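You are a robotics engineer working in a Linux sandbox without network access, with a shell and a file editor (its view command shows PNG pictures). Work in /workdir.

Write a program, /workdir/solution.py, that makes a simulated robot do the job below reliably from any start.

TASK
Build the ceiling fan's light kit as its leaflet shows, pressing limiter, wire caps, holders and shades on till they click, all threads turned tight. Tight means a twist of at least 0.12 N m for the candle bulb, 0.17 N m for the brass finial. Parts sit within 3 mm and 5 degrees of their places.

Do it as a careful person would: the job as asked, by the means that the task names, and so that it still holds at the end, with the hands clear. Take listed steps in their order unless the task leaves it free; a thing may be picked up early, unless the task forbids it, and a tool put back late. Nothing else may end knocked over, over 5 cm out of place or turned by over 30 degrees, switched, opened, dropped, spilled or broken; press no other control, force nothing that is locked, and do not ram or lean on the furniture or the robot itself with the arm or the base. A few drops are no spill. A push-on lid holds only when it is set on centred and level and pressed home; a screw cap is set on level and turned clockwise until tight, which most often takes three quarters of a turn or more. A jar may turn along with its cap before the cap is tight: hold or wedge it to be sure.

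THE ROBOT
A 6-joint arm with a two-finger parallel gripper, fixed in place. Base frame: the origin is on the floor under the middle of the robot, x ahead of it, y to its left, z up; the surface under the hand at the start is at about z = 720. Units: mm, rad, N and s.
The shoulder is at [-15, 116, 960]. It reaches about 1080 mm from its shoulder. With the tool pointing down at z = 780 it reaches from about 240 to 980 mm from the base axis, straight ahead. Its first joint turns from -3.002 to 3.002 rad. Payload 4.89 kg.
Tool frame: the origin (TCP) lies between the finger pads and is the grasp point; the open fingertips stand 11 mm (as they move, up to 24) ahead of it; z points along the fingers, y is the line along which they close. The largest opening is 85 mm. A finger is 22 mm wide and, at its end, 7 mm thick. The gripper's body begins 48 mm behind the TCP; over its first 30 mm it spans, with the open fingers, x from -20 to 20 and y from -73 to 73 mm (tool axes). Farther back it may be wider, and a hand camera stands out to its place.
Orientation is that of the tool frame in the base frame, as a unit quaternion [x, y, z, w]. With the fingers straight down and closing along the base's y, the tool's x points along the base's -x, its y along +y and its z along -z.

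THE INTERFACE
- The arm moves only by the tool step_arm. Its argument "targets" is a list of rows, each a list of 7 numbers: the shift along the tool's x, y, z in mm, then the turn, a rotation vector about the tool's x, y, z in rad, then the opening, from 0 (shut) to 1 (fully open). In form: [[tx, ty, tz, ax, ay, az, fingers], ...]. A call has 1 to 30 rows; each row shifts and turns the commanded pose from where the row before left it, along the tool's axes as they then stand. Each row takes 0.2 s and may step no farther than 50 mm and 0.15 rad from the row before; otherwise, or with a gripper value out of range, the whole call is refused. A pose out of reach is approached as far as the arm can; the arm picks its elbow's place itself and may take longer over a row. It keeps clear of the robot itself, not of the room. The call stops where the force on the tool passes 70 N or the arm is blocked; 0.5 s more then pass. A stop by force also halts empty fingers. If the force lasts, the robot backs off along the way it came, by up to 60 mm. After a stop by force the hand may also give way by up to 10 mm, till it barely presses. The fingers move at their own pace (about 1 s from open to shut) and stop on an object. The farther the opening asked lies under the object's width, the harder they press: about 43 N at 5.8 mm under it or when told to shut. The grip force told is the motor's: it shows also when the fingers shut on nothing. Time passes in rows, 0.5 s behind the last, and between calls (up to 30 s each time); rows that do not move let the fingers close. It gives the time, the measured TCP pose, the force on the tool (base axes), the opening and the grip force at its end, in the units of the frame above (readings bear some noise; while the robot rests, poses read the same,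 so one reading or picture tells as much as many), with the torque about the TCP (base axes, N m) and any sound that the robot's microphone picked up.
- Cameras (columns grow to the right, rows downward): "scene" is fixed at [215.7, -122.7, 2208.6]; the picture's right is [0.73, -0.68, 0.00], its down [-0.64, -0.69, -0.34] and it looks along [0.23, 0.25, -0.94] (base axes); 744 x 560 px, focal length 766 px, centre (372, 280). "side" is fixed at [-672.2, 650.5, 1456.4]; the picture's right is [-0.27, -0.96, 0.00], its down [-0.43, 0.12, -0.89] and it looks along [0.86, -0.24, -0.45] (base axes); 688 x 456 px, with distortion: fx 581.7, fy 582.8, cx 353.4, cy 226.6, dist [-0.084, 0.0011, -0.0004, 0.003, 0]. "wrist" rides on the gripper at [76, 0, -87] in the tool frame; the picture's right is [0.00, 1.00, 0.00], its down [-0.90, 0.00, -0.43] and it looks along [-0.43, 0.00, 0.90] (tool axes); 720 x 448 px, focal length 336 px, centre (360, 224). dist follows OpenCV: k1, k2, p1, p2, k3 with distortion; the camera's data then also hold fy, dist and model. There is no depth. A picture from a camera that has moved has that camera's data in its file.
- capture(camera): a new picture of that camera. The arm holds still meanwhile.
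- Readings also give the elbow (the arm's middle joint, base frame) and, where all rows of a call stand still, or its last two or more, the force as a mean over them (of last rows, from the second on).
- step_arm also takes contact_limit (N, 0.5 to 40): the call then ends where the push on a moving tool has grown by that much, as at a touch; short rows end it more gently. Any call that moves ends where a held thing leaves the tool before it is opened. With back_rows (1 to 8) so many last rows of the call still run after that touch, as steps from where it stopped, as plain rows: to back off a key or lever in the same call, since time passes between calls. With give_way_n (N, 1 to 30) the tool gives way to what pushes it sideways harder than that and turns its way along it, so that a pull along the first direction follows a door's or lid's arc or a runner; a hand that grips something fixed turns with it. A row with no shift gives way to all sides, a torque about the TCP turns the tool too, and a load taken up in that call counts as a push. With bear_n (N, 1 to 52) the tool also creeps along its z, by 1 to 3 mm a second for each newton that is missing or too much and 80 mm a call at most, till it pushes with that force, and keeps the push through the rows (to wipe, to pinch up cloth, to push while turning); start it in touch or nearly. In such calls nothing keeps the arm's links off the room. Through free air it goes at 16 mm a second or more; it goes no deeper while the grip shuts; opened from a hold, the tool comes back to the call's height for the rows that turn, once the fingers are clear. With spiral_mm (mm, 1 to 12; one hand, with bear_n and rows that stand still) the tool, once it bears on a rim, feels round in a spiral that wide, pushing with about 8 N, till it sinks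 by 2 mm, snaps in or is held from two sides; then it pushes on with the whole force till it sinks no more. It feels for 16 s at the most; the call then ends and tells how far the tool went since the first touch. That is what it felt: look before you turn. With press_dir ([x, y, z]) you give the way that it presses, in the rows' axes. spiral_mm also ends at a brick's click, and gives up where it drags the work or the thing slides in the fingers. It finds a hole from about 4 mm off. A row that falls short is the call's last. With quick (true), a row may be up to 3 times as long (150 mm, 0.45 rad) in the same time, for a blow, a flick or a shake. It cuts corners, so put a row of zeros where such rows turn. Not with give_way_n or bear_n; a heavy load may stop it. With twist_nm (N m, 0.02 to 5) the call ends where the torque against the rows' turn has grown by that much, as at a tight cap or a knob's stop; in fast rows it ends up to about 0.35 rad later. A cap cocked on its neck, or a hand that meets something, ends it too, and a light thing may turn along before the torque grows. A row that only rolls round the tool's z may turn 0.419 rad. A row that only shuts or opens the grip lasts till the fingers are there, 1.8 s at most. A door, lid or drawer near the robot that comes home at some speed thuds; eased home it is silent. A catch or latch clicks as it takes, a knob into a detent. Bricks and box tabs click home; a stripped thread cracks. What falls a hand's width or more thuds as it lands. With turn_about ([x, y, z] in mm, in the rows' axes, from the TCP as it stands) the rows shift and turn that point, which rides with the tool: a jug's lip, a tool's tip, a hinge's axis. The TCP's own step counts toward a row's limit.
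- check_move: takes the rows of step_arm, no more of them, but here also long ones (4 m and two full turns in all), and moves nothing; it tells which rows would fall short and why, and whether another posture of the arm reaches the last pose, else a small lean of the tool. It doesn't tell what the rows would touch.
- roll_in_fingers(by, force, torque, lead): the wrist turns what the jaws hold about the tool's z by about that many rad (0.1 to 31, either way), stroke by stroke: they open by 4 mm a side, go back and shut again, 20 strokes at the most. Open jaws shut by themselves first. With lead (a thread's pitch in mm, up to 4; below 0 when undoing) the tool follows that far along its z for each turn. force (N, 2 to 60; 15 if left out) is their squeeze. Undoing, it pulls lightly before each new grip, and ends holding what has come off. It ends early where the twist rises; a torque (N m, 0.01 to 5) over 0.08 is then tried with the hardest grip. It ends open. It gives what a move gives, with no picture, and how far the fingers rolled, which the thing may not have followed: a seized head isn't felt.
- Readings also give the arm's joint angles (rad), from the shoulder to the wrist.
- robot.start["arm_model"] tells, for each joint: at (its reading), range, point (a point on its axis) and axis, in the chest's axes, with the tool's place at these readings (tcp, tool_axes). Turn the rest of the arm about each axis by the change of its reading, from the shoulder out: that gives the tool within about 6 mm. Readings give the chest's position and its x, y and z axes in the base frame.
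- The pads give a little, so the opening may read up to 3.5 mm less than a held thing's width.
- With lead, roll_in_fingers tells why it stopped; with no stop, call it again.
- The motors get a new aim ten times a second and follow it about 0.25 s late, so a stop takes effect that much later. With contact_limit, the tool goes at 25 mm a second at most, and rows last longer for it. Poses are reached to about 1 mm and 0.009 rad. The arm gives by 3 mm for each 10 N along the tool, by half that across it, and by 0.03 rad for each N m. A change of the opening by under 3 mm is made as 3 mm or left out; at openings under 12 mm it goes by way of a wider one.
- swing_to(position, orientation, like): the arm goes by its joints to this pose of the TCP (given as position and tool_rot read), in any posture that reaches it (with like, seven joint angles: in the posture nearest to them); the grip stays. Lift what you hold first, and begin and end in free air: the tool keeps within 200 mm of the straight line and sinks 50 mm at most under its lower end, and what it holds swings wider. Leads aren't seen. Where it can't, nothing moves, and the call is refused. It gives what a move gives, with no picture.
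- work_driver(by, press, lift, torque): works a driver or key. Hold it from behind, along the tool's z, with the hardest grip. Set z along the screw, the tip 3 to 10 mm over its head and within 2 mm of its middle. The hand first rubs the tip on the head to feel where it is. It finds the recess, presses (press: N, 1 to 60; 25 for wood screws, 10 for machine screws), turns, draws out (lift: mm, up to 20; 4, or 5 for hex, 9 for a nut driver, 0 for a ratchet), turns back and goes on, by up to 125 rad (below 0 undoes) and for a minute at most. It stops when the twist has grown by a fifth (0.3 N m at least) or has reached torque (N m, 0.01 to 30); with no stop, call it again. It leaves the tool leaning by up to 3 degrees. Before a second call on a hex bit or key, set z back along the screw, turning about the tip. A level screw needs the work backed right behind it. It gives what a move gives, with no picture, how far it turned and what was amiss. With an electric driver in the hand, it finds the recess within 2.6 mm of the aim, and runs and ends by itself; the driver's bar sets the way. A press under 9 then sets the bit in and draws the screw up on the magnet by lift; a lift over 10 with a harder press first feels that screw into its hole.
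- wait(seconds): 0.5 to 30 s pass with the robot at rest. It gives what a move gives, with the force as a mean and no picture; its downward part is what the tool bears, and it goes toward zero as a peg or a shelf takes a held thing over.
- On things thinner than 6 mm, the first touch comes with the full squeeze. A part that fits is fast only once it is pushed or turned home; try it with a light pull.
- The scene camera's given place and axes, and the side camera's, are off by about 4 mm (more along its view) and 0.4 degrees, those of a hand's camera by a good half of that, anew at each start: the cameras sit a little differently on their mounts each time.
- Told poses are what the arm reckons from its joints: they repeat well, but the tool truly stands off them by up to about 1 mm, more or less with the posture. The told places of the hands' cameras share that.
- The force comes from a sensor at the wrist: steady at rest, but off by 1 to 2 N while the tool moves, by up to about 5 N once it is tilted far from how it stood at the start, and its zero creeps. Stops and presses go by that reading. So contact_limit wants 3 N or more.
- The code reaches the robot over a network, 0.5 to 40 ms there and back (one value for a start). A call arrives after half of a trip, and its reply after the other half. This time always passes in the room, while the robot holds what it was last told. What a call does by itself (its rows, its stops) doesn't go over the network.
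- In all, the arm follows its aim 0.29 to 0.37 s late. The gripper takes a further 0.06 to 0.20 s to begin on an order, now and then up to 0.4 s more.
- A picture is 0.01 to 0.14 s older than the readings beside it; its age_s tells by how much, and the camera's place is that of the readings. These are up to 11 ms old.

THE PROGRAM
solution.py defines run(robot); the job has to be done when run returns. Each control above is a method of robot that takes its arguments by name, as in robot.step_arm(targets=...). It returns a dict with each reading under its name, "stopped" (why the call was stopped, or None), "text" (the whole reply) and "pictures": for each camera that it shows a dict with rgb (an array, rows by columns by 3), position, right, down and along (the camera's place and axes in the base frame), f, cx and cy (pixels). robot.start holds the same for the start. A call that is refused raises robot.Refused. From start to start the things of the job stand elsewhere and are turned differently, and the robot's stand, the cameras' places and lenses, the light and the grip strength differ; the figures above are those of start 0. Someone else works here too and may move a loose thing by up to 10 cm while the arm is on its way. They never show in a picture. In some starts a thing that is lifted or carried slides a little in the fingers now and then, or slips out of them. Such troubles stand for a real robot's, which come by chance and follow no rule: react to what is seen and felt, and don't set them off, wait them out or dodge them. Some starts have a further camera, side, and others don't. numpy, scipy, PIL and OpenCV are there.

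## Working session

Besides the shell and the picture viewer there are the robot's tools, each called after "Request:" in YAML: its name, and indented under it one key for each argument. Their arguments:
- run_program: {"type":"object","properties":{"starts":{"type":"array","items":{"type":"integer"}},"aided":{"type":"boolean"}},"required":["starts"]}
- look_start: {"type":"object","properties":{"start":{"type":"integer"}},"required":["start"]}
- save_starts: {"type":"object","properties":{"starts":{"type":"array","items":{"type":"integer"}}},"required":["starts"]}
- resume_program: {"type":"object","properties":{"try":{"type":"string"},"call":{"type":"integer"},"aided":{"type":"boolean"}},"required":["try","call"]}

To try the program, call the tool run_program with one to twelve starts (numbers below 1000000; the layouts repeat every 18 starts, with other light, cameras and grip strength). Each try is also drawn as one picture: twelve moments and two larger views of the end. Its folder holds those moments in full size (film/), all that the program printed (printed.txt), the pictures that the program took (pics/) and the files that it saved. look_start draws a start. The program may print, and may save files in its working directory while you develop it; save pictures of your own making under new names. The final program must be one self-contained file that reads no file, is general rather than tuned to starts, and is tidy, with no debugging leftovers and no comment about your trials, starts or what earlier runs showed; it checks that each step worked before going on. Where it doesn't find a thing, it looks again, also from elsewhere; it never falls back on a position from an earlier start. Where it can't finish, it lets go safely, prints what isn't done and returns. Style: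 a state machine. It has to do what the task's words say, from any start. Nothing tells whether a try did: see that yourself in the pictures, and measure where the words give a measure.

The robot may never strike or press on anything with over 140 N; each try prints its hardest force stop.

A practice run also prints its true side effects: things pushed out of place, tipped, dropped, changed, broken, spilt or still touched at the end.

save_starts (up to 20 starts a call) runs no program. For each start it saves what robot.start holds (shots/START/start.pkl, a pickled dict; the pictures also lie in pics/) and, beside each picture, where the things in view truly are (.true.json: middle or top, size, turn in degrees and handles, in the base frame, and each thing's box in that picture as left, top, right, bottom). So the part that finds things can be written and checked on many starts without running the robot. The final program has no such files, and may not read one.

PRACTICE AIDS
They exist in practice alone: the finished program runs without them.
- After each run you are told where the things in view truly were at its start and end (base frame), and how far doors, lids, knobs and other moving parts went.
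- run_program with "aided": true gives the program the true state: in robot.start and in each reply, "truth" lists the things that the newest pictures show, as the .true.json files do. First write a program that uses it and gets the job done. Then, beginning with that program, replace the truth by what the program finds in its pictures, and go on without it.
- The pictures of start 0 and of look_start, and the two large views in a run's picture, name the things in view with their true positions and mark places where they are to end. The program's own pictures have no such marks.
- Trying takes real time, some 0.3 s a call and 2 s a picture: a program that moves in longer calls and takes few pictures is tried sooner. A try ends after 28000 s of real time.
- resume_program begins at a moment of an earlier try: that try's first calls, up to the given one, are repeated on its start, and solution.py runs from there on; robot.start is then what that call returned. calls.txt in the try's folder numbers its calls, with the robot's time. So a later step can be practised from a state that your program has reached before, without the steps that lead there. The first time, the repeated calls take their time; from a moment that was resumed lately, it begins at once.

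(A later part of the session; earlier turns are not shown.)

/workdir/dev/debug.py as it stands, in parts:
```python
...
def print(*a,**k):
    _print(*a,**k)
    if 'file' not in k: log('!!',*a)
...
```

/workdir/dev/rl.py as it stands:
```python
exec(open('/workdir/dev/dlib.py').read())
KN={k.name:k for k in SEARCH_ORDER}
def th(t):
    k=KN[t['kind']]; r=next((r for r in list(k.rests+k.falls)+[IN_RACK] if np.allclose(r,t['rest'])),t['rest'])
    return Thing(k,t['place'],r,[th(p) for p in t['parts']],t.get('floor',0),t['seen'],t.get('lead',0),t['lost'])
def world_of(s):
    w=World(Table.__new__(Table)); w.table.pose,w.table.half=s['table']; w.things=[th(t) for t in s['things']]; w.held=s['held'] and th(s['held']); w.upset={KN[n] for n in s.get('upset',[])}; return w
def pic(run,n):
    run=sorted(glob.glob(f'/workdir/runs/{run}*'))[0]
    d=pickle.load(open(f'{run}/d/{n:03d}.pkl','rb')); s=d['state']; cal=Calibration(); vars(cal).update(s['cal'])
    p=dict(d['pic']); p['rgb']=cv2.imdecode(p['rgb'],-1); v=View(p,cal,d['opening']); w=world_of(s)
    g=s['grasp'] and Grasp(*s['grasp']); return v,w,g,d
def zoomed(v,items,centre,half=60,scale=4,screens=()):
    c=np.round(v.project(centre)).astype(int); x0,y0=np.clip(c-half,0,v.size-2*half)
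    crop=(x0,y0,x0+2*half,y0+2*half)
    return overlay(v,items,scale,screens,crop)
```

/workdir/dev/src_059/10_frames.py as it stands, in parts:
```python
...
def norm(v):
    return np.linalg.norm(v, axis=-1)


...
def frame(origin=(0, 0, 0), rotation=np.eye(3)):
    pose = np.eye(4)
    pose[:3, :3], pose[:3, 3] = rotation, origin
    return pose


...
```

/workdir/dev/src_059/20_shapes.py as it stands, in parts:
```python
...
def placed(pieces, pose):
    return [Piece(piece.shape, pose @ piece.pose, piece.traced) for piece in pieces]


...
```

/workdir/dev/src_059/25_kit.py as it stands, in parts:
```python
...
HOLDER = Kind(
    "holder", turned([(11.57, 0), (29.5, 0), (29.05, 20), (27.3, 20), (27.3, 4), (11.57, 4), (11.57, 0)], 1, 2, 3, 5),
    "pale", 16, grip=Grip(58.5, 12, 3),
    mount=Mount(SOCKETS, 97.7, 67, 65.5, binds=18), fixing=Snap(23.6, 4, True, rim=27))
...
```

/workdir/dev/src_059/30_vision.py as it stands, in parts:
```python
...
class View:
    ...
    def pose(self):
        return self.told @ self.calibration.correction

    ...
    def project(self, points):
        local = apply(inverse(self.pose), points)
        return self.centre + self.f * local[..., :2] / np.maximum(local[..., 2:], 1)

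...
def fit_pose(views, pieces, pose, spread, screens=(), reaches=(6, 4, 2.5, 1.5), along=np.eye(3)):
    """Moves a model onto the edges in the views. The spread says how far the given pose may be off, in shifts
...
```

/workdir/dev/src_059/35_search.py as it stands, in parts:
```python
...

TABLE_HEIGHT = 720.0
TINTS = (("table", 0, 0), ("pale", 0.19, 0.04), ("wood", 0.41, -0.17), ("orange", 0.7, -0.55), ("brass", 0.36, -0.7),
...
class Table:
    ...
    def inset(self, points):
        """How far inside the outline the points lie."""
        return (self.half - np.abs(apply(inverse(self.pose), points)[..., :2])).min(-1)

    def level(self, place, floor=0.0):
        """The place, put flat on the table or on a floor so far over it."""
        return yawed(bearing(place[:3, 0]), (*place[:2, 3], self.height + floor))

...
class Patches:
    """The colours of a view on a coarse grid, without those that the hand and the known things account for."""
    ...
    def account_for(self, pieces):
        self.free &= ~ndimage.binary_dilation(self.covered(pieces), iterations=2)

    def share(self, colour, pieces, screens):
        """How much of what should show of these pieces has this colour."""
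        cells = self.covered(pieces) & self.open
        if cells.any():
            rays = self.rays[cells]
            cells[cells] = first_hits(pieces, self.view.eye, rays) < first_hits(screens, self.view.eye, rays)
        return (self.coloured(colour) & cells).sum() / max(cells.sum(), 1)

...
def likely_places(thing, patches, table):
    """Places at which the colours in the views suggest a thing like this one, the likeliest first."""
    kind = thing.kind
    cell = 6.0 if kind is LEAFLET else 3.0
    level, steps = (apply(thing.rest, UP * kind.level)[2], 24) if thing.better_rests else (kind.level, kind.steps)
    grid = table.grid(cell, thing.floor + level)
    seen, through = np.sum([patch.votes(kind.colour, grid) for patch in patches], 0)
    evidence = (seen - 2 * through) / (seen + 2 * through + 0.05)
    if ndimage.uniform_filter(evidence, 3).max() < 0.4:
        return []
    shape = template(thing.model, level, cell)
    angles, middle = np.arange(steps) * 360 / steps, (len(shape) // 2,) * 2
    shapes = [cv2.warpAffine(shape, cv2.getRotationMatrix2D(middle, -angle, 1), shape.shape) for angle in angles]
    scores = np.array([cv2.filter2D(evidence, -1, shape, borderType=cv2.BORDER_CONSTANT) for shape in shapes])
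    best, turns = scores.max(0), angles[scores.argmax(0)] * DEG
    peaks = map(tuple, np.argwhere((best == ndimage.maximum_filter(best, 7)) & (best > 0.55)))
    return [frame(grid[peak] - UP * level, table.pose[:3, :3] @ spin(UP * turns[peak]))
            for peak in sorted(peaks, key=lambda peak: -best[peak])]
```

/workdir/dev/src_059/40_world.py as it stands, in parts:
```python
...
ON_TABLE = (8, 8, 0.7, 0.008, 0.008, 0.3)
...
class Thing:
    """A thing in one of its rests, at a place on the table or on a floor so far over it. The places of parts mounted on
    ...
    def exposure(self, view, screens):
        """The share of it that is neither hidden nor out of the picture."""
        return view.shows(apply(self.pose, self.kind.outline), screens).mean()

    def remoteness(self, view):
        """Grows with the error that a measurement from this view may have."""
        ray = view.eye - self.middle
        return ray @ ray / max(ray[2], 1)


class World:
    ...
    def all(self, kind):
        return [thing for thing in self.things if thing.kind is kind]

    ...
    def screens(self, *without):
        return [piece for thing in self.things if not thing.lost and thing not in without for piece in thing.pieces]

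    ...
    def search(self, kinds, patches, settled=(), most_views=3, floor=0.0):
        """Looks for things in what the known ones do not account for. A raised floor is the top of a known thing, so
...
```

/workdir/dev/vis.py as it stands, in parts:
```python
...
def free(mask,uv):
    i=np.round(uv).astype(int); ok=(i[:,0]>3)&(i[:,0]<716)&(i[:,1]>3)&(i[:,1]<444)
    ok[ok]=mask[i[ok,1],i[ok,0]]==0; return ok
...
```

View /workdir/runs/062_start65/film.png

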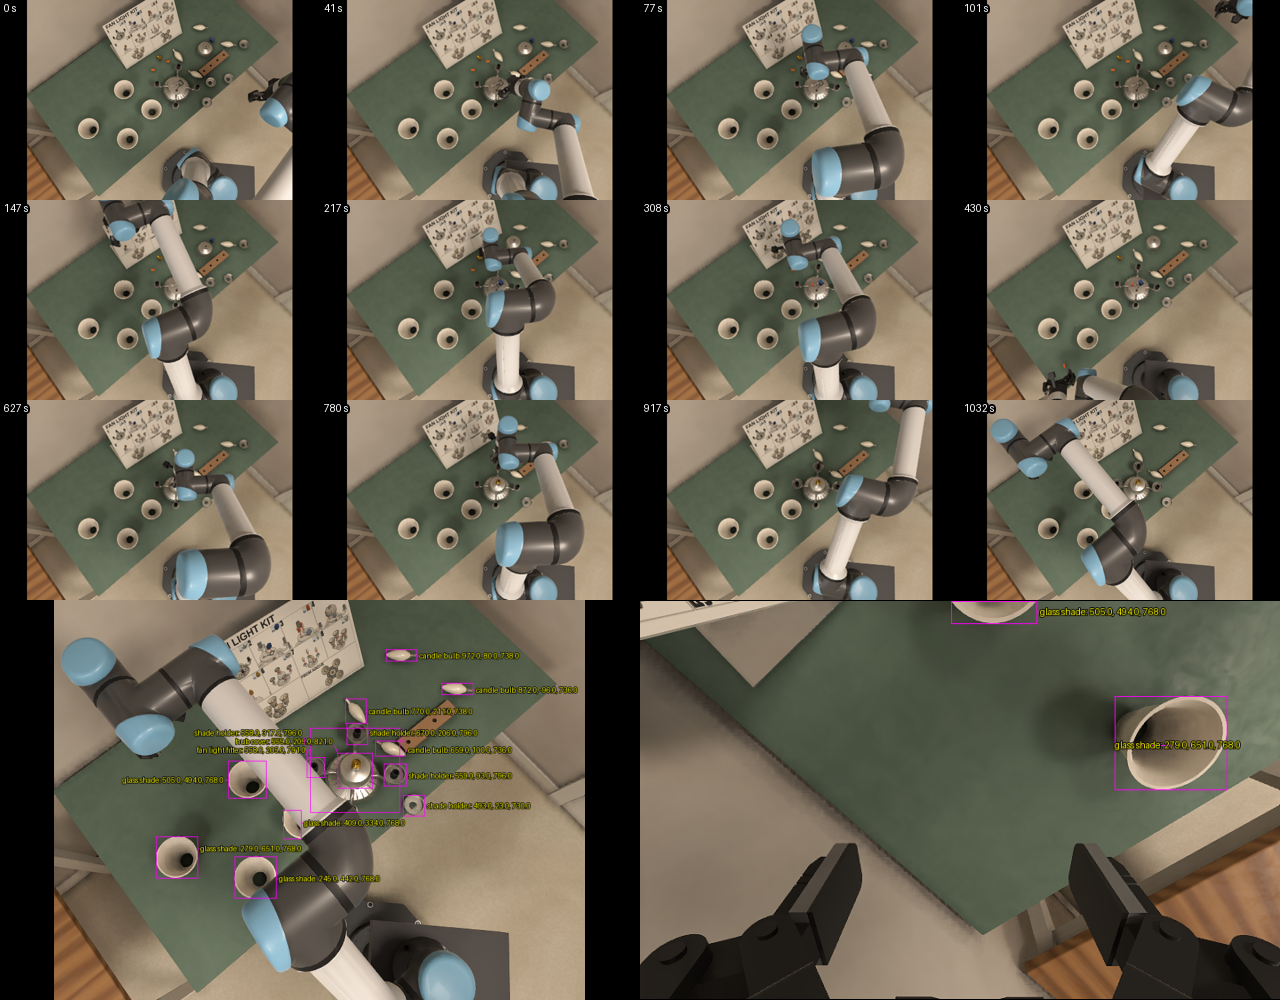

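```bash
cd /workdir && cat dev/dlib.py; cat > dev/t70.py <<'E'
exec(open('/workdir/dev/rl.py').read())
run='062_start65'
P=np.array([493,23,720.])
v,w,g,d=pic(run,114)
print('inset',w.table.inset(P),w.table.half)
views=[pic(run,n)[0] for n in range(96,115)]
ims=[]
for n,v in zip(range(96,115),views):
    t=Thing(HOLDER,w.table.level(frame(P)),HOLDER.rests[0])
    e=t.exposure(v,w.screens())
    if e>0.3:
        p=Patches(v,w.table)
        f=fit_pose([v],t.model,t.place,ON_TABLE,w.screens())
        print(n,round(e,2),round(t.remoteness(v)),round(f.score,2),f.count,f.pose[:3,3],p.share(HOLDER.colour,placed(t.model,f.pose),w.screens()))
        im=zoomed(v,[],t.middle,50,4)
        c=np.round(v.project(t.middle)).astype(int); x0,y0=np.clip(c-50,0,v.size-100)
        m=(p.free[y0//2:y0//2+50,x0//2:x0//2+50]*(1+p.colours[y0//2:y0//2+50,x0//2:x0//2+50])*80).astype(np.uint8)
        ims.append(np.vstack([cv2.resize(im,(300,300)),cv2.cvtColor(cv2.resize(m,(300,300),interpolation=0),8)]))
cv2.imwrite('/workdir/v/m.png',np.hstack(ims[:5]))
E
python3 dev/t70.py
```

```text
import pickle,glob,sys,time,os
for f in sorted(glob.glob('/workdir/src/[1-9]*.py')): exec(compile(open(f).read(),f,'exec'))
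def load(s,run='023'):
    d=pickle.load(open(f'/workdir/runs/{run}_start{s}/survey.pkl','rb')); cal=Calibration()
    for p in d['pics']: cal.told_mounts.append(inverse(p['tool'])@camera_pose(p))
    V=[View(p,cal,p['opening']) for p in d['pics']]
    for v,p in zip(V,d['pics']): v.tag=p['tag']
    T={(t['name'],tuple(t['centre'])):t for p in d['pics'] for t in p['truth']}
    return d,V,list(T.values())
def overlay(view,items,scale=2,screens=(),crop=None):
    im=cv2.resize(view.rgb[...,::-1],None,fx=scale,fy=scale,interpolation=cv2.INTER_CUBIC)
    for pieces,pose in items:
        t=Trace(view,pieces,pose,screens)
        if not len(t): continue
        px,n=t.drawn(pose); o,w=t.match(pose,2.0); g=w*np.exp(-(o/0.9)**2)
        for q,a in zip(px,g): cv2.circle(im,tuple(np.round((q+0.5)*scale*4-2).astype(int)),4,(0,255,0) if a>0.4 else (0,0,255),-1,cv2.LINE_AA,2)
    if crop is not None: im=im[crop[1]*scale:crop[3]*scale,crop[0]*scale:crop[2]*scale]
    return im
def tile(ims,cols,name='/workdir/v/m.png'):
    h=max(i.shape[0] for i in ims); w=max(i.shape[1] for i in ims); out=np.zeros((h*((len(ims)+cols-1)//cols),w*cols,3),np.uint8)
    for k,i in enumerate(ims): out[k//cols*h:k//cols*h+i.shape[0],k%cols*w:k%cols*w+i.shape[1]]=i
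    cv2.imwrite(name,out)

np.set_printoptions(precision=2,suppress=True,linewidth=160)
NAMES={'fan light fitter':FITTER,'hub cover':COVER,'shade holder':HOLDER,'candle bulb':BULB,'glass shade':SHADE,'wire cap':CAP}
def loadcal(s):
    d,V,T=load(s); c=V[0].calibration; c.correction,c.zoom,P=pickle.load(open('/workdir/dev/cals.pkl','rb'))[s]
    table=Table(View(d['scene'])); table.pose[2,3]=P[2,3]
    A=[]
    for v in V[:10]:
        g=table.grid(20).reshape(-1,3); g=g[v.shows(g)]; A.append(chroma(v.sample(v.smooth(),v.project(g)[None])[0]))
    c.table_tint=np.median(np.concatenate(A),0)
    return d,V,T,table,P
inset -7.423239785132182 [706.73 363.43]
97 1.0 661 0.61 105 [492.18  24.05 720.91] 0.7547892720306514
98 1.0 455 0.69 126 [492.09  24.14 721.02] 0.8894736842105263
```

View /workdir/v/m.png

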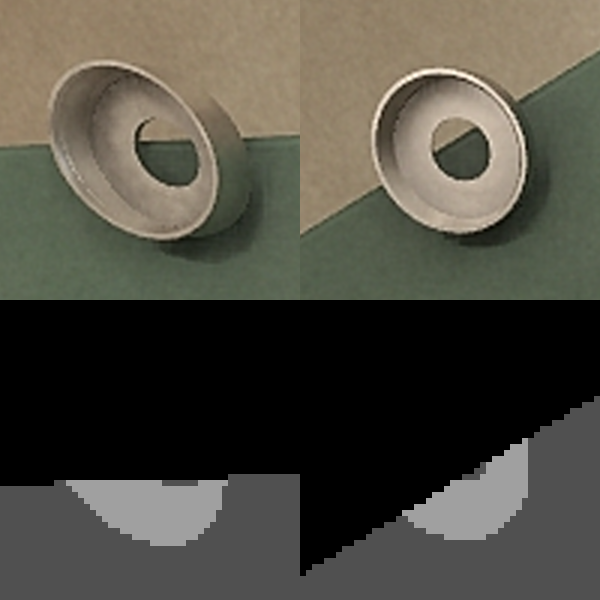

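```bash
cd /workdir && cat dev/sub.py; cat > dev/t71.py <<'E'
exec(open('/workdir/dev/rl.py').read())
run='062_start65'
v,w,g,d=pic(run,114)
for rng in (range(96,106),range(106,115),range(1,11)):
    v,w,g,d=pic(run,114)
    views=[pic(run,n)[0] for n in rng]
    for q in views: q.calibration=v.calibration
    patches=[Patches(q,w.table) for q in views]
    for p in patches: p.account_for(w.screens())
    print([p[:3,3] for p in likely_places(Thing(HOLDER,frame(),HOLDER.rests[0]),patches,w.table)][:5])
    w.search([HOLDER],patches); print([t.middle for t in w.all(HOLDER)])
E
python3 dev/t71.py
sed -i 's/grid = table.grid(cell, thing.floor + level)/grid = table.grid(cell, thing.floor + level, beyond=OVERHANG)/; s/^TABLE_HEIGHT = 720.0/TABLE_HEIGHT, OVERHANG = 720.0, 24.0/' src/35_search.py
python3 dev/t71.py; cat src/25_kit.py
```

```text
def sub(f,a,b,n=1):
    f='/workdir/'+f; s=open(f).read(); assert s.count(a)>=1,(f,a); open(f,'w').write(s.replace(a,b) if n==0 else s.replace(a,b,n))
def between(f,a,b,new):
    f='/workdir/'+f; s=open(f).read(); i=s.index(a); j=s.index(b,i+1) if b else len(s); open(f,'w').write(s[:i]+new+s[j:])
[array([1135.17,  396.85,  720.98]), array([1330.33,  197.45,  720.98]), array([ 466.92, 1065.04,  720.98]), array([910.3 , 621.7 , 720.98]), array([1423.68,   95.63,  720.98])]
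[]
[array([1421.55,   97.75,  720.98]), array([1116.07,  411.7 ,  720.98]), array([1133.04,  394.73,  720.98]), array([1396.1 ,  127.45,  720.98]), array([1370.64,  152.91,  720.98])]
[]
[array([ 882.75, -190.77,  720.98]), array([617.58,   6.51, 720.98]), array([808.5 ,  40.45, 720.98]), array([651.52, -99.56, 720.98]), array([825.46,  65.91, 720.98])]
[array([ 880.71, -189.27,  730.89])]
[array([ 988.82, -368.95,  720.98]), array([1014.28, -343.5 ,  720.98]), array([914.54, 625.94, 720.98]), array([1249.74, -108.02,  720.98]), array([1230.64, -127.11,  720.98])]
[]
[array([910.3 , 634.43, 720.98]), array([617.54, 931.4 , 720.98]), array([ 492.38, 1052.31,  720.98]), array([-23.08, 621.66, 720.98]), array([570.87, 973.83, 720.98])]
[]
[array([ 882.75, -190.77,  720.98]), array([617.58,   6.51, 720.98]), array([808.5 ,  40.45, 720.98]), array([651.52, -99.56, 720.98]), array([ 984.58, -373.2 ,  720.98])]
[array([ 880.71, -189.27,  730.89])]


# --------------------------------------------------------------------------------------------- the kit

def turned(profile, *creases):
    return [Piece(Lathe(profile, creases))]


def lying(tilt, middle, height):
    """The pose of a tilted part whose axis passes over the origin, with this place on it at this height."""
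    rotation = spin(EY * tilt * DEG)
    return frame(UP * height - rotation[:, 2] * middle, rotation)


SOCKETS = [np.array([x, y, 0.0]) for x, y in ((79.2, 79.2), (-79.2, 79.2), (-79.2, -79.2), (79.2, -79.2))]
POSTS = [np.array([-20.0, y, 0.0]) for y in (-19, 19)]
RACK_HOLES = [EX * x for x in (-81, -27, 27, 81)]


def fitter_model():
    base = Lathe([(0, 0), (78, 0), (78, 9), (70, 24), (55, 37), (38, 45), (38, 66), (0, 66)])
    pieces = [Piece(base, traced=False)]
    pieces += turned([(0, 70.5), (49.4, 70.5), (49.4, 73.5), (0, 73.5)], 2)
    pieces += turned([(0, 73.5), (4, 73.5), (4, 141.5), (3, 142.5), (0, 142.5)])
    for corner, opposite in (((13, -15), (15.1, 15)), ((34.9, -15), (37, 15)),
                             ((15.1, -15), (34.9, -12.9)), ((15.1, 12.9), (34.9, 15))):
        pieces.append(Piece(Box((*corner, 73.5), (*opposite, 79.3))))
    post = turned([(0, 73.5), (5.9, 73.5), (5.9, 75.3), (2.2, 75.3), (2.2, 86.5), (0, 86.5)], 2)
    socket = turned([(0, 62.5), (19, 62.5), (19, 65.5), (10.86, 65.5), (10.86, 95.7), (9.6, 97.7), (7.65, 97.7),
                     (7.65, 82), (0, 82)], 2, 3, 6)
    for place in POSTS:
        pieces += placed(post, frame(place))
    for place in SOCKETS:
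        pieces += placed(socket, frame(place))
        course = [unit(place) * r + UP * z for r, z in ((38, 56), (62, 56), (88, 34), (108, 38), (112, 62))]
        pieces += [beam(a, b, 12, 11, np.cross(UP, place)) for a, b in zip(course, course[1:])]
    return pieces


def rack_model():
    hole = turned([(6.6, 20), (6.6, 19.9), (6.7, 19.9), (6.7, 20), (6.6, 20)], 0)
    return [Piece(Box((-105, -24, 0), (105, 24, 20)))] + [placed(hole, frame(place))[0] for place in RACK_HOLES]


def leaflet_model():
    return [Piece(Box((-210, -1, 0), (210, 1, 297)), frame((0, -92, 3), spin(-EX * 32 * DEG))),
            untraced((-210, -95, 0), (210, 95, 3)), untraced((-170, 25, 0), (170, 45, 170))]


@dataclass
class Grip:
    """How a part is taken: its width, the place on its axis, and the least height of the pads over the table. A part
    on its side goes straight to its seat at one of the leans; to be shifted, it is taken by one of the holds
    (width, place, angle between the pads and its axis)."""
    width: float
    place: float
    floor: float
    leans: tuple = ()
    holds: tuple = ()


@dataclass
class Mount:
    """Where a part goes on the fitter, and its heights there: as it enters, as it comes to rest, and when home. It is
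    brought to somewhat over its entry, may bind somewhat over its rest, and may feel so far round for its way in."""
    places: list
    entry: float
    rest: float
    home: float
    over: float = 8.0
    binds: float = 3.5
    feels: float = 5.5

    @property
    def clear(self):
        """How far over its rest the part is clear of the fitter."""
        return self.entry + self.over - self.rest


@dataclass
class Snap:
    """A part that is pressed on: the opening and the height on the part at which the fingertips press, whether it
    can be pressed while it is held, how far the fingertips keep off its middle, away from the hub, and the radius
    at which it is pushed level if it hangs askew."""
    opening: float
    top: float
    held: bool
    aside: float = 0.0
    rim: float = 0.0


@dataclass
class Thread:
    """A part that is screwed on, with the height on the part down to which the fingers take it."""
    pitch: float
    torque: float
    tips: float


@dataclass(eq=False)
class Kind:
    """A kind of thing. It is sought by its colour and its outline over one level, turned in so many steps; each find
    is then tried in all its rests and so many ways round. Falls are further rests that it takes only by accident."""
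    name: str
    pieces: list
    colour: str
    level: float
    steps: int = 1
    ways: int = 1
    rests: tuple = (np.eye(4),)
    falls: tuple = ()
    grip: Grip = None
    mount: Mount = None
    fixing: object = None

    def __post_init__(self):
        box = np.concatenate([corners(piece) for piece in self.pieces])
        self.middle, self.height = (box.min(0) + box.max(0)) / 2, box[:, 2].max()
        self.outline = skin(self.pieces, np.ptp(box, axis=0).max() / 8)
        self.count = len(self.mount.places) if self.mount else 1
        self.round = len(self.pieces) == 1 and isinstance(self.pieces[0].shape, Lathe)
        self.turns = all_round(24 if self.round else 2)


LEAFLET = Kind("leaflet", leaflet_model(), "pale", 2, steps=72, ways=2)
FITTER = Kind("fitter", fitter_model(), "pale", 64, steps=60, ways=4)
RACK = Kind("rack", rack_model(), "wood", 15, steps=48)
LIMITER = Kind(
    "limiter", [Piece(Box((-9, -12, 0), (9, 12, 20), 0.45))], "blue", 10, ways=7,
    falls=(lying(90, 10, 9), lying(90, 10, 12) @ yawed(90 * DEG), lying(180, 10, 10)),
    grip=Grip(24, 15, 9, holds=((24, 10, 0), (18, 10, 90))), mount=Mount([EX * 25], 79.3, 75, 73.5, binds=2.1, feels=3),
    fixing=Snap(0, 20, True, aside=3.5))
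CAP = Kind(
    "wire cap", turned([(0, 11), (3.8, 11), (3.8, 0), (7.4, 0), (5.9, 21.6), (0, 21.6)], 2, 3, 4),
    "orange", 7, ways=10, rests=(lying(96.3, 11, 6.9), np.eye(4)), falls=(lying(180, 11, 10.8),),
    grip=Grip(14, 15, 1.5, (52, 44, 36), ((14.5, 11, 0), (22.3, 11, 90), (14, 18, 0), (14.8, 3, 0))),
    mount=Mount(POSTS, 86.5, 77, 75.3, feels=3), fixing=Snap(0, 22, False, aside=1.5))
COVER = Kind(
    "cover", turned([(47, 0), (41, 32), (12, 44), (12, 54), (4.67, 54), (4.67, 43), (39, 30), (44.5, 0), (47, 0)],
                    0, 1, 3, 4),
    "pale", 28, ways=10, falls=(lying(11, 27, 35.5), lying(21, 27, 42)),
    grip=Grip(24, 49, 44.8), mount=Mount([np.zeros(3)], 99.5, 73.5, 73.5, over=47))
FINIAL = Kind(
    "finial", turned([(0, 15), (5.2, 15), (5.2, 0), (8.2, 0), (12.05, 2.83), (12.05, 18.07), (5.8, 21.54), (8.3, 28.15),
                      (3.1, 34.7), (0, 34.7)], 2, 4, 5, 7, 8),
    "brass", 12, ways=10, rests=(lying(90, 14, 12), np.eye(4)), falls=(lying(114, 14, 12.5), lying(180, 14, 20.7)),
    grip=Grip(24, 15, 2.5, (52, 44, 35, 26), ((24, 13, 0), (34.5, 17.2, 90), (24, 20, 0), (24, 5, 0))),
    mount=Mount([np.zeros(3)], 142.5, 135.5, 127.5), fixing=Thread(1.25, 0.17, 4.5))
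HOLDER = Kind(
    "holder", turned([(11.57, 0), (29.5, 0), (29.05, 20), (27.3, 20), (27.3, 4), (11.57, 4), (11.57, 0)], 1, 2, 3, 5),
    "pale", 16, grip=Grip(58.5, 12, 3),
    mount=Mount(SOCKETS, 97.7, 67, 65.5, binds=18), fixing=Snap(23.6, 4, True, rim=27))
BULB = Kind(
    "bulb", turned([(0, -2.5), (5.35, 0), (5.35, 18.95), (6.7, 18.95), (11.2, 26), (15.6, 34.6), (16.7, 39),
                    (17.4, 46.4), (16.4, 58.4), (11.85, 74.6), (5.9, 87.5), (2, 92.4), (0, 92.4)]),
    "pale", 17, steps=24, ways=2, rests=(lying(94.9, 46.4, 17.1),),
    grip=Grip(34.5, 46.4, 2.5, (44, 52, 35, 26), ((34.5, 46.4, 0), (10.6, 6, 0))),
    mount=Mount(SOCKETS, 99, 90.3, 82.8), fixing=Thread(2.5, 0.12, 35.7))
SHADE = Kind(
    "shade", turned([(20.7, 0), (24.6, 0), (24.6, 12), (26, 19), (36, 36.6), (39, 48), (47, 89), (54, 96), (49.85, 96),
                     (43, 89), (35, 48), (32, 37.5), (22, 19.5), (20.7, 12), (20.7, 0)], 0, 1, 7, 8),
    "pale", 92, ways=2, falls=(lying(73, 48, 38), lying(180, 48, 48)),
    grip=Grip(6, 70, 0, holds=((49.2, 2, 0),)),
    mount=Mount(SOCKETS, 85.5, 71, 69.5, over=95, binds=19), fixing=Snap(85, 94.7, False))

SEARCH_ORDER = (LEAFLET, FITTER, SHADE, RACK, COVER, HOLDER, BULB, FINIAL, CAP, LIMITER)
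BUILD_ORDER = (LIMITER, CAP, COVER, FINIAL, HOLDER, BULB, SHADE)
IN_RACK = frame(UP * 5.5)


# -------------------------------------------------------------------------------------------- the hand

def finger_model(opening):
    """The fingers and the palm in the tool frame."""
    tip, half = tip_ahead(opening), opening / 2
    knuckle = (0, 55 + opening * 0.1, -63 - opening * 0.28)
    finger = [untraced((-11.5, half + 0.3, tip - 39), (11.5, half + 8, tip + 0.5)),
              untraced((-9, half + 6, tip - 40), (9, half + 14, tip - 5)),
              beam((0, half + 6, tip - 30), (0, half + 22, tip - 56), 22, 30),
              beam((0, half + 6, tip - 37), (0, 13, -78), 17, 40),
              beam((0, half + 25, tip - 48), knuckle, 18, 30)]
    return finger + placed(finger, yawed(np.pi)) + [untraced((-21, -35, -80), (21, 35, -47))]


HAND_BODY = [untraced((62, -13, -112), (92, 13, -82)), beam((35, 0, -122), (68, 0, -105), 26, 12),
             untraced((-54, -22, -117), (-30, 22, -81)), untraced((-32, -45, -100), (32, 45, -78)),
             *turned([(0, -160), (38, -160), (38, -95), (0, -95)])]


@functools.lru_cache(maxsize=None)
def hand_skin(opening):
    """Points all over the hand, and the margin that each keeps from other things."""
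    points = np.concatenate([skin(finger_model(opening), 9), skin(HAND_BODY, 15)])
    return points, 0.5 + 0.05 * norm(points - UP * tip_ahead(opening))
```

```bash
cd /workdir && cat src/50_planner.py
```

```text
# --------------------------------------------------------------------------------------------- planner

AMPLE = 6.0
PLAY, TIGHT_PLAY = 11.0, 5.0
BITE, MOST_LEAN = 9.0, 60 * DEG
LEAD_IN, LIFT = 35.0, 25.0
MOVED_BY = 100.0
DETOURS = ((0, 0), (0, 60), (0, -60), (60, 30), (60, 120), (60, -120), (140, 80), (140, 200), (230, 200))


@dataclass(eq=False)
class Grasp:
    """The pose of the tool in the frame of a part, and the part's width between the pads. A tight grasp makes do with
    little room. With a push, which is a step along the tool's axes, the shut fingers only push the part."""
    tool: np.ndarray
    width: float
    cost: float = 0.0
    tight: bool = False
    push: np.ndarray = None

    @property
    def opening(self):
        return self.width and self.width + (TIGHT_PLAY if self.tight else PLAY)

    def load(self, kind):
        """Points all over the part, in the tool frame."""
        return apply(inverse(self.tool), kind.outline)


def pointing_down(azimuth, lean=0.0, roll=0.0):
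    """The tool with its camera towards the azimuth, leaning so that the camera rises, and rolled sideways."""
    return spin(heading(azimuth) * roll) @ axes(-UP, heading(azimuth)) @ spin(EY * lean)


def rim_grasps():
    """Pinches of a shade's wall, one finger inside and one outside."""
    for azimuth, side in itertools.product(all_round(24), (-1, 1)):
        rotation = pointing_down(azimuth - side * np.pi / 2, roll=-side * 24 * DEG)
        tips = heading(azimuth) * 39 + UP * SHADE.grip.place
        yield Grasp(frame(tips - rotation[:, 2] * tip_ahead(SHADE.grip.width), rotation), SHADE.grip.width)


def lowest_corner(tool, width):
    """The height of the lowest corner of the fingertips, as they open round a part of this width."""
    return tool[2] @ (0, 0, tip_ahead(width), 1) - np.abs(tool[2, :2]) @ (11, (width + PLAY) / 2 + 7)


def tool_round(rest, width, place, rotation, bite=BITE, aside=0.0):
    """The tool round this place on the axis of a part in this rest."""
    return frame(apply(rest, UP * place) + rotation @ (aside, 0, bite - tip_ahead(width)), rotation)


def grasp_at(thing, width, place, rotation, cost, bite=BITE, aside=0.0):
    """The grasp round this place on the part's axis, raised as far as the table asks; None if that loses the part."""
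    tool = tool_round(thing.rest, width, place, rotation, bite, aside)
    rise = max(thing.kind.grip.floor - lowest_corner(tool, width), 0)
    across, _, deep = (aside, 0, bite) + rise * rotation[2]
    if abs(rotation[2, 1]) > 0.01 and rise > bite - 3.5 or (aside or bite < BITE) and (abs(across) > 9 or deep < 2):
        return None
    return Grasp(inverse(thing.rest) @ shifted(tool, UP * rise), width, cost)


def final_grasps(thing):
    """Ways to take a part at which it can go to its seat."""
    grip = thing.kind.grip
    if thing.kind is SHADE:
        return list(rim_grasps())
    if thing.upright:
        return [grasp_at(thing, grip.width, grip.place, pointing_down(azimuth), 0) for azimuth in thing.kind.turns]
    return [grasp_at(thing, grip.width, grip.place, pointing_down(np.pi, lean * DEG), rank)
            for rank, lean in enumerate(grip.leans)]


def clears(pieces, tool, width):
    """Whether the open hand can come to this pose, and leave it, without touching the part that it is to hold."""
    near = shifted(tool, -tool[:3, 2] * LEAD_IN)
    poses = between(near, tool, 18) + [shifted(near, UP * rise) for rise in (0, 30, 60)]
    points = np.concatenate([apply(pose, hand_skin(round(width + PLAY))[0]) for pose in poses])
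    return distances(pieces, points, 2).min() >= 2


def turning_grasps(thing, rests):
    """Ways to take a fallen part so that it can be put down in one of these rests, of which the first is the best."""
    def off_table(tool, width):
        return shifted(tool, UP * max(2 - lowest_corner(tool, width), 0))

    holds, leans = thing.kind.grip.holds, np.arange(-48, 57, 8) * DEG
    if thing.kind in (COVER, SHADE):
        yield from final_grasps(Thing(thing.kind, thing.place))
    for (rank, rest), (width, place, angle), way, lean in itertools.product(enumerate(rests), holds, (0, 180), leans):
        put = off_table(tool_round(rest, width, place, pointing_down((angle + way) * DEG, lean)), width)
        for turn in thing.kind.turns:
            pick = thing.rest @ yawed(turn) @ inverse(rest) @ put
            if abs(pick[2, 1]) < 0.01 and pick[2, 2] < -np.cos(MOST_LEAN) \
                    and clears(thing.model, pick, width) and clears(placed(thing.kind.pieces, rest), put, width):
                cost = 14 * rank + 4 * (pick[2, 0] ** 2 + put[2, 0] ** 2 - pick[2, 0]) + abs(place - holds[0][1])
                yield Grasp(inverse(thing.rest) @ off_table(pick, width), width, cost)


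def landings(thing, grasp):
    """The rests in which a part so grasped can be put down, the best first, each with the turn about its axis."""
    for rest in thing.better_rests:
        turn = min(map(yawed, thing.kind.turns), key=lambda turn: (rest @ turn @ grasp.tool)[2, 2])
        tool = rest @ turn @ grasp.tool
        if tool[2, 2] < -np.cos(MOST_LEAN + 0.1) and lowest_corner(tool, grasp.width) > 0 \
                and clears(placed(thing.kind.pieces, rest), tool, grasp.width):
            yield rest, turn
    yield thing.rest, np.eye(4)


def shifting_grasps(thing, bite=BITE, aside=0.0):
    """Ways to take a part so as to put it down elsewhere."""
    grip, leans = thing.kind.grip, np.array([0, 14, -14, 27, -27, 39, 50]) * DEG
    if thing.better_rests:
        return list(turning_grasps(thing, thing.better_rests + (thing.rest,)))
    if thing.kind is SHADE:
        return list(rim_grasps())
    if not thing.kind.round:
        widths = 2 * thing.kind.pieces[0].shape.half
        ways = [(widths[1 - k % 2], grip.place, azimuth + skew * DEG, 0, abs(skew))
                for k, azimuth in enumerate(all_round(4)) for skew in (0, 12, -12)]
    elif thing.upright:
        ways = [(grip.width, grip.place, azimuth, 0, 0) for azimuth in all_round(24)]
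    else:
        ways = [(width, place, azimuth, roll * DEG, 1.5 * rank) for rank, (width, place, angle) in enumerate(grip.holds)
                for azimuth in all_round(2) + angle * DEG for roll in ([0] if angle else np.arange(-42, 43, 10.5))]
    grasps = [grasp_at(thing, width, place, pointing_down(azimuth, lean, roll),
                       cost + 7 * abs(lean) + 12 * abs(roll), bite, aside)
              for width, place, azimuth, roll, cost in ways for lean in leans]
    return [grasp for grasp in grasps if grasp]


def tight_grasps(thing):
    """Ways to take a part that is hemmed in: also with the edges or the very tips of the pads."""
    if thing.kind is SHADE:
        return []
    return [replace(grasp, cost=(grasp.cost + abs(aside) + BITE - bite) / 3, tight=True)
            for bite in (BITE, 3.5) for aside in (0, 7, -7) for grasp in shifting_grasps(thing, bite, aside)]


def pushes(thing, step):
    """Ways to push a part by this step, which is given in the frame of its place."""
    way, outline, fingers = unit(step), skin(thing.model, thing.kind.height / 6), finger_model(0)
    middle, backs = apply(thing.rest, thing.kind.middle), np.arange(-3, 70)
    for azimuth, lean, aside, low in itertools.product(
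            all_round(8), (0, 25, 45, 60), (0, 7, -7, 13, -13), (2.5, 1.3 * middle[2])):
        rotation = pointing_down(bearing(way) + azimuth, lean * DEG)
        corner = middle * (1, 1, 0) + np.cross(UP, way) * aside + UP * low
        tool = frame(corner - rotation @ (-11 * bool(lean), 0, tip_ahead(0)), rotation)
        points = apply(inverse(tool), outline + backs[:, None, None] * way)
        clear = (distances(fingers, points.reshape(-1, 3), 1) >= 1).reshape(len(backs), -1).all(1)
        if clear.any() and not clear[0]:
            tool = inverse(thing.rest) @ shifted(tool, -way * backs[clear.argmax()])
            yield Grasp(tool, 0, lean / 30 + abs(aside) / 4 + low / 5, True, step @ rotation)


class Planner:
    """Finds poses and paths at which the hand and the arm keep clear of the things as they are now known."""

    def __init__(self, world, start, *without):
        self.world, self.table, self.start = world, world.table, start
        self.joints = solve_arm([start])[0][0]
        self.pieces = [piece for thing in world.things if thing not in without
                       for piece in thing.without(*without).pieces]
        self.zones = [] if world.all(LEAFLET) else [(self.table.pose[:2, 3], np.inf, self.table.height + 275)]
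        for thing in world.things:
            if thing.kind is not LEAFLET:
                box = np.concatenate([corners(piece) for piece in thing.pieces])
                radius = norm(box[:, :2] - thing.place[:2, 3]).max()
                self.zones.append((thing.place[:2, 3], radius + MOVED_BY, box[:, 2].max() + 15))

    def room(self, tools, opening, load=(), tight=False):
        """By how much the hand, its load and the arm keep more than their margins at these poses, up to AMPLE."""
        tools = np.asarray(tools)
        _, possible, balls, radii = solve_arm(tools)
        if not possible.all():
            return -np.inf
        hand, margins = hand_skin(round(opening))
        grounded = np.concatenate([hand[:, 2] > tip_ahead(opening) - 25, np.ones(len(load)), np.zeros(len(radii))])
        margins = np.concatenate([margins * (0.4 if tight else 1), np.full(len(load), 4.0), radii + 12])
        body = np.concatenate([hand, np.reshape(load, (-1, 3))])
        points = np.concatenate([body @ tools[:, :3, :3].transpose(0, 2, 1) + tools[:, None, :3, 3], balls], 1)
        x, y, z = np.moveaxis(apply(inverse(self.table.pose), points), 2, 0)
        bounds = np.minimum.reduce([self.table.half[0] + 30 - np.abs(x), self.table.half[1] - y, z + 50 * grounded])
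        gaps = distances(self.pieces, points.reshape(-1, 3), np.minimum(bounds, margins + AMPLE).ravel())
        return (gaps.reshape(bounds.shape) - margins).min()

    def rise_needed(self, tool, load=()):
        """How far the hand and its load must rise to pass over all things, even over one moved meanwhile."""
        points = apply(tool, np.concatenate([hand_skin(FULL_OPENING)[0][::3], np.reshape(load, (-1, 3))]))
        heights = np.full(len(points), self.table.height + 50)
        for centre, radius, top in self.zones:
            heights[(norm(points[:, :2] - centre) < radius) & (heights < top)] = top
        return (heights - points[:, 2]).max()

    def hover(self, tool, load=()):
        """The pose over this one from which the hand can travel."""
        for pull in (0, 20, -20, 45, -45, 80):
            pose = shifted(tool, -pull * outward(tool))
            pose = shifted(pose, UP * max(self.rise_needed(pose, load) + 3, 15))
            if solve_arm([pose])[1][0]:
                break
        return pose

    def way_out(self, tool, step, load=()):
        """From the tool's pose by this step, and on up to where the hand can travel."""
        near = shifted(tool, step)
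        return between(tool, near, 12) + between(near, self.hover(near, load), 25)

    def access(self, tool, grasp, kind, step=UP * LIFT):
        """The room for the hand to take or leave a part here: empty it goes along its fingers, loaded by this step."""
        room = self.room([tool], grasp.opening, (), grasp.tight)
        if room >= 0:
            room = min(room, self.room(self.way_out(tool, -tool[:3, 2] * LEAD_IN), grasp.opening, (), grasp.tight))
        if room >= 0:
            room = min(room, self.room(self.way_out(tool, step, grasp.load(kind)), grasp.width, (), grasp.tight))
        return room

    def first_step(self, tool, grasp, kind):
        """How a part so taken gets out into the open: straight up, or first back from under something; or None."""
        load, back = grasp.load(kind), -unit(tool[:3, 2] * (1, 1, 0))
        showing = load[distances(self.pieces, apply(tool, load), 0) > -1.5]
        for step in (UP * LIFT, back * 30 + UP * 5, back * 60 + UP * 5):
            points = np.concatenate([apply(pose, showing) for pose in self.way_out(tool, step, load)])
            if distances(self.pieces, points, 0).min() >= -1.5:
                return step
        return None

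    def room_to_take(self, tool, grasp, kind):
        """The room for the hand to take a part at this pose, or to push it."""
        if self.room([tool], grasp.opening, (), grasp.tight) < -2:
            return -np.inf
        step = self.first_step(tool, grasp, kind) if grasp.push is None else tool[:3, :3] @ grasp.push
        return -np.inf if step is None else self.access(tool, grasp, kind, step)

    def effort(self, tools):
        """How awkward each pose is for the arm: far from its present joint angles or near to their limits."""
        joints, possible, _, _ = solve_arm(tools)
        slack = np.minimum(joints - JOINT_LOW, JOINT_HIGH - joints)
        effort = 0.4 * np.abs(joints - self.joints)[:, 3:].sum(1) + 8 * np.maximum(0.3 - slack, 0).sum(1)
        return np.where(possible, effort, np.inf)

    @staticmethod
    def ranked(costs, room_of, most=1, least_room=0.0):
        """The indices of those options that have room, the best first; room is looked at only as far as needed."""
        merits = {}
        for index in np.argsort(costs, kind="stable"):
            if costs[index] == np.inf or sum(merit >= AMPLE - costs[index] for merit in merits.values()) >= most:
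                break
            room = room_of(index)
            if room >= least_room:
                merits[index] = room - costs[index]
        return sorted(merits, key=merits.get, reverse=True)[:most]

    def pick_pose(self, thing, grasp):
        return self.table.level(thing.place, thing.floor) @ thing.rest @ grasp.tool

    def picks(self, thing, options, most, least_room=0.0):
        """The best of these grasps at which the thing can be taken; those like one that failed are the last choice."""
        if not options:
            return []
        tools = [self.pick_pose(thing, grasp) for grasp in options]
        costs = self.effort(tools) + [grasp.cost for grasp in options]
        for failed in thing.failed:
            costs += [6 * np.exp(-(norm(difference(failed, grasp.tool)[3:]) / 0.4) ** 2) for grasp in options]
        best = self.ranked(costs, lambda k: self.room_to_take(tools[k], options[k], thing.kind), most, least_room)
        return [options[k] for k in best]

    def seating(self, kind, grasp, place):
        """The best pose, in the fitter's frame, in which a part so grasped can come to rest on its seat, or None.
        The camera is to face the hub."""
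        fitter = self.world.fitter.place
        poses = [yawed(turn, place + UP * kind.mount.rest) for turn in kind.turns]
        tools = np.array([fitter @ pose @ grasp.tool for pose in poses])
        costs = self.effort(tools) - 1.5 * tools[:, :3, 0] @ unit(fitter[:3, :3] @ place)
        best = self.ranked(costs, lambda k: self.access(tools[k], grasp, kind, UP * kind.mount.clear))
        return poses[best[0]] if best else None

    def direct(self, thing, place, least_room):
        """A grasp at which the thing can go straight to its seat, or None."""
        grasps = [] if thing.better_rests else self.picks(thing, final_grasps(thing), 4, least_room)
        return next((grasp for grasp in grasps if self.seating(thing.kind, grasp, place) is not None), None)

    def free_places(self, point, distance):
        """Places on the table with room all round, within easy reach and about so far from this point."""
        spots = self.table.grid(30).reshape(-1, 3)
        reach = norm(spots[:, :2] - SHOULDER[:2])
        spots = spots[(self.table.inset(spots) > 65) & (reach > 400) & (reach < 850)]
        gaps = np.min([distances(self.pieces, spots + UP * z, 110) for z in (10, 60, 100)], 0)
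        merits = np.where(gaps > 50, gaps - 0.12 * np.abs(norm(spots - point) - distance), -np.inf)
        for _ in range(16):
            spot = spots[merits.argmax()]
            if merits.max() > -np.inf:
                yield spot
            merits[norm(spots - spot) < 55] = -np.inf

    def parking(self, thing, grasp, handy):
        """The thing where it can be put down at this grasp, and its turn about its axis there; or None. A handy place
        is one from which it can be taken to its seat; any other is to be well away from where it is."""
        def room_for(trial, tool):
            room = self.access(tool, grasp, thing.kind)
            if distances(self.pieces, apply(trial.pose, thing.kind.outline), 20).min() < 19:
                return -np.inf
            if room < 0 or not handy:
                return room
            onward = turning_grasps(trial, trial.better_rests) if trial.better_rests else final_grasps(trial)[:2]
            return room if self.picks(trial, list(onward), 1, 4) else -np.inf

        spots = list(self.free_places(thing.middle, 0 if handy else 350))
        for (rest, turn), spot in itertools.product(list(landings(thing, grasp))[:1 if handy else None], spots):
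            trials = [Thing(thing.kind, yawed(yaw, spot), rest) for yaw in all_round(16)]
            tools = [trial.pose @ turn @ grasp.tool for trial in trials]
            best = self.ranked(self.effort(tools), lambda k: room_for(trials[k], tools[k]), least_room=3)
            if best:
                return trials[best[0]], turn
        return None

    def shifting(self, thing, handy, options=shifting_grasps):
        """A grasp at which the thing can go to a better place, or None."""
        return next((grasp for grasp in self.picks(thing, options(thing), 3)
                     if self.parking(thing, replace(grasp, tight=False), handy)), None)

    def pushing(self, thing):
        """A way to push the thing out to where it has more room, if possible not off its floor; or None."""
        def openness(step):
            way = np.concatenate([outline + step * share for share in np.linspace(0.2, 1, 7)])
            if distances(self.pieces, way, 0).min() < -0.5 or self.table.inset(way).min() < 15:
                return -np.inf
            return distances(self.pieces, thing.middle + step + np.outer((10, 35, 60), UP), 60).mean()

        outline = skin(thing.pieces, thing.kind.height / 6) + UP * 2.5
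        steps = [heading(turn) * length for turn in all_round(16) for length in (10, 22, 45)]
        steps = [step for step in steps if openness(step) > openness(np.zeros(3)) + 3]
        steps.sort(key=lambda step: (not self.world.bears(shifted(thing.place, 1.2 * step), thing.floor),
                                     -openness(step)))
        return next((grasp for step in steps
                     for grasp in self.picks(thing, list(pushes(thing, step @ thing.place[:3, :3])), 1)), None)

    def from_above(self, point, opening, closed, spare=0.0):
        """The best upright pose with the fingertips at this point once they have closed, and this much of the
        wrist's roll to spare either way."""
        tools = [frame(point + UP * tip_ahead(closed), pointing_down(azimuth)) for azimuth in all_round(24)]
        rolls = solve_arm(tools)[0][:, 5]
        facing = np.array(tools)[:, :3, 0] @ unit((point - self.world.fitter.place[:3, 3]) * (1, 1, 0))
        costs = np.where(np.abs(rolls) < JOINT_HIGH[5] - spare, self.effort(tools) - facing, np.inf)
        room_of = functools.cache(lambda k: self.room([tools[k]] + self.way_out(tools[k], UP * LIFT), opening))
        best = self.ranked(costs, room_of) or self.ranked(costs, room_of, least_room=-2.5)
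        if not best:
            raise Setback("there is no room for the hand")
        return tools[best[0]]

    def lookout(self, target, distance, angles, mount, load):
        """The first free pose from which the camera sees the target at one of these angles (tilt, azimuth)."""
        for tilt, azimuth in angles:
            ray = -UP * np.cos(tilt) - heading(azimuth) * np.sin(tilt)
            camera = frame(target - ray * distance, axes(ray, np.cross(heading(azimuth), UP)) @ spin(-EX * 12 * DEG))
            tool = camera @ inverse(mount)
            if self.rise_needed(tool, load) < 0 and self.room([tool], FULL_OPENING, load) >= AMPLE - 0.1:
                return tool
        return None

    def path(self, goal, opening, load=()):
        """Poses from the start to the goal: evenly in the joints, and lifted over all that is in the way; or None."""
        change = solve_arm([goal])[0][0] - self.joints
        count = int(max(np.abs(change).max() / 0.08, norm(difference(self.start, goal)[:3]) / 25)) + 2
        shares = np.arange(1, count + 1) / count
        arc = [tool_at(self.joints + change * share) for share in shares]
        bump = np.minimum(np.minimum(shares, 1 - shares) * 4, 1)
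        for lift, pull in DETOURS:
            poses = [shifted(pose, (UP * lift - outward(pose) * pull) * share) for pose, share in zip(arc, bump)]
            rises = ndimage.maximum_filter1d([max(self.rise_needed(pose, load), 0) for pose in poses], 5)
            poses = [shifted(pose, (UP - outward(pose) * np.sign(pull) / 2) * rise)
                     for pose, rise in zip([self.start] + poses, [rises[0], *rises])]
            keys = [self.start] + poses + [goal]
            poses = [pose for a, b in zip(keys, keys[1:]) if norm(difference(a, b)) > 1e-3
                     for pose in between(a, b, 35)]
            if self.room(poses[1:] or [goal], opening, load) >= 0:
                return poses
        return None


def next_move(world, start, kind, place):
    """What to take next so that a part of this kind gets to this place on the fitter: the thing, the grasp, and where
    it goes ("seat", a "handy" place, or "aside" as it is in the way)."""
    parts = sorted((thing for thing in world.all(kind) if not thing.lost),
                   key=lambda thing: norm(thing.middle - world.fitter.middle))
    for strict, goal in itertools.product((True, False), ("seat", "handy")):
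        for part in parts:
            planner = Planner(world, start, part)
            grasp = planner.direct(part, place, 2.5 * strict) if goal == "seat" else planner.shifting(part, strict)
            if grasp:
                return part, grasp, goal
    for part in parts:
        others = [thing for thing in world.things if thing.kind.grip and thing is not part and not thing.lost]
        others = sorted(others, key=lambda thing: norm(thing.middle - part.middle))[:4]
        for count in range(1, len(others) + 1):
            if Planner(world, start, part, *others[:count]).shifting(part, False):
                for other in reversed(others[:count]):
                    grasp = Planner(world, start, other).shifting(other, False)
                    if grasp:
                        return other, grasp, "aside"
    for part in parts:
        planner = Planner(world, start, part)
        grasp = planner.shifting(part, False, tight_grasps) or planner.pushing(part)
        if grasp:
            return part, grasp, "handy"
    raise Setback(f"no {kind.name} can be taken")
```

```bash
cd /workdir && cat > dev/t71.py <<'E'
exec(open('/workdir/dev/rl.py').read())
run='062_start65'
P=np.array([493,23,720.])
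for OVERHANG in (0,24):
  for rng in (range(96,106),range(106,115),range(1,11)):
    v,w,g,d=pic(run,114 if rng[0]>1 else 37)
    views=[pic(run,n)[0] for n in rng]
    for q in views: q.calibration=v.calibration
    patches=[Patches(q,w.table) for q in views]
    for p in patches: p.account_for(w.screens())
    L=likely_places(Thing(HOLDER,frame(),HOLDER.rests[0]),patches,w.table)
    print(len(L),[(k,p[:3,3]) for k,p in enumerate(L) if norm(p[:3,3]-P)<40], [round(w.table.inset(p[:3,3])) for p in L][:30])
    t0=time.time(); w.search([HOLDER],patches); print([t.middle for t in w.all(HOLDER)],time.time()-t0)
E
python3 dev/t71.py
```

```text
36 [] [16, 19, 16, 16, 24, 19, 19, 19, 19, 19, 16, 16, 16, 16, 19, 16, 16, 16, 16, 16, 16, 16, 16, 16, 16, 16, 16, 19, 16, 16]
[] 0.21003103256225586
28 [] [25, 19, 19, 22, 22, 22, 19, 19, 19, 19, 16, 13, 10, 10, 13, 10, 10, 10, 10, 16, 10, 10, 16, 13, 16, 13, 10, 10]
[] 0.20663976669311523
41 [] [16, 24, 19, 16, 13, 19, 19, 16, 19, 16, 16, 16, 16, 16, 16, 16, 16, 19, 16, 16, 16, 16, 16, 16, 16, 16, 16, 16, 16, 16]
[array([614.91,   6.46, 731.1 ]), array([ 880.26, -189.58,  730.88]), array([648.04, -99.96, 731.  ])] 0.19790935516357422
58 [] [3, 3, 10, 3, 3, 13, 3, 3, 16, 3, 3, 3, 3, 3, 10, 3, 6, 6, 6, 6, 13, 10, 10, 10, 13, 10, 13, 10, 10, 10]
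[] 0.2233123779296875
68 [] [7, 4, 7, -6, 7, 7, 7, 7, -6, 4, 7, 7, 4, 7, 3, 0, 4, 7, 7, 7, 7, 4, 0, 0, 4, 0, -3, 0, 0, 0]
[] 0.21486759185791016
51 [] [3, 10, 3, 3, 13, 3, 3, 10, 3, 3, 3, 3, 3, 3, 13, 3, 3, 3, 3, 3, 3, 10, 10, 10, 10, 10, 10, 10, 10, 10]
[array([614.91,   6.46, 731.1 ]), array([ 880.26, -189.58,  730.88]), array([648.04, -99.96, 731.  ])] 0.2299346923828125
```

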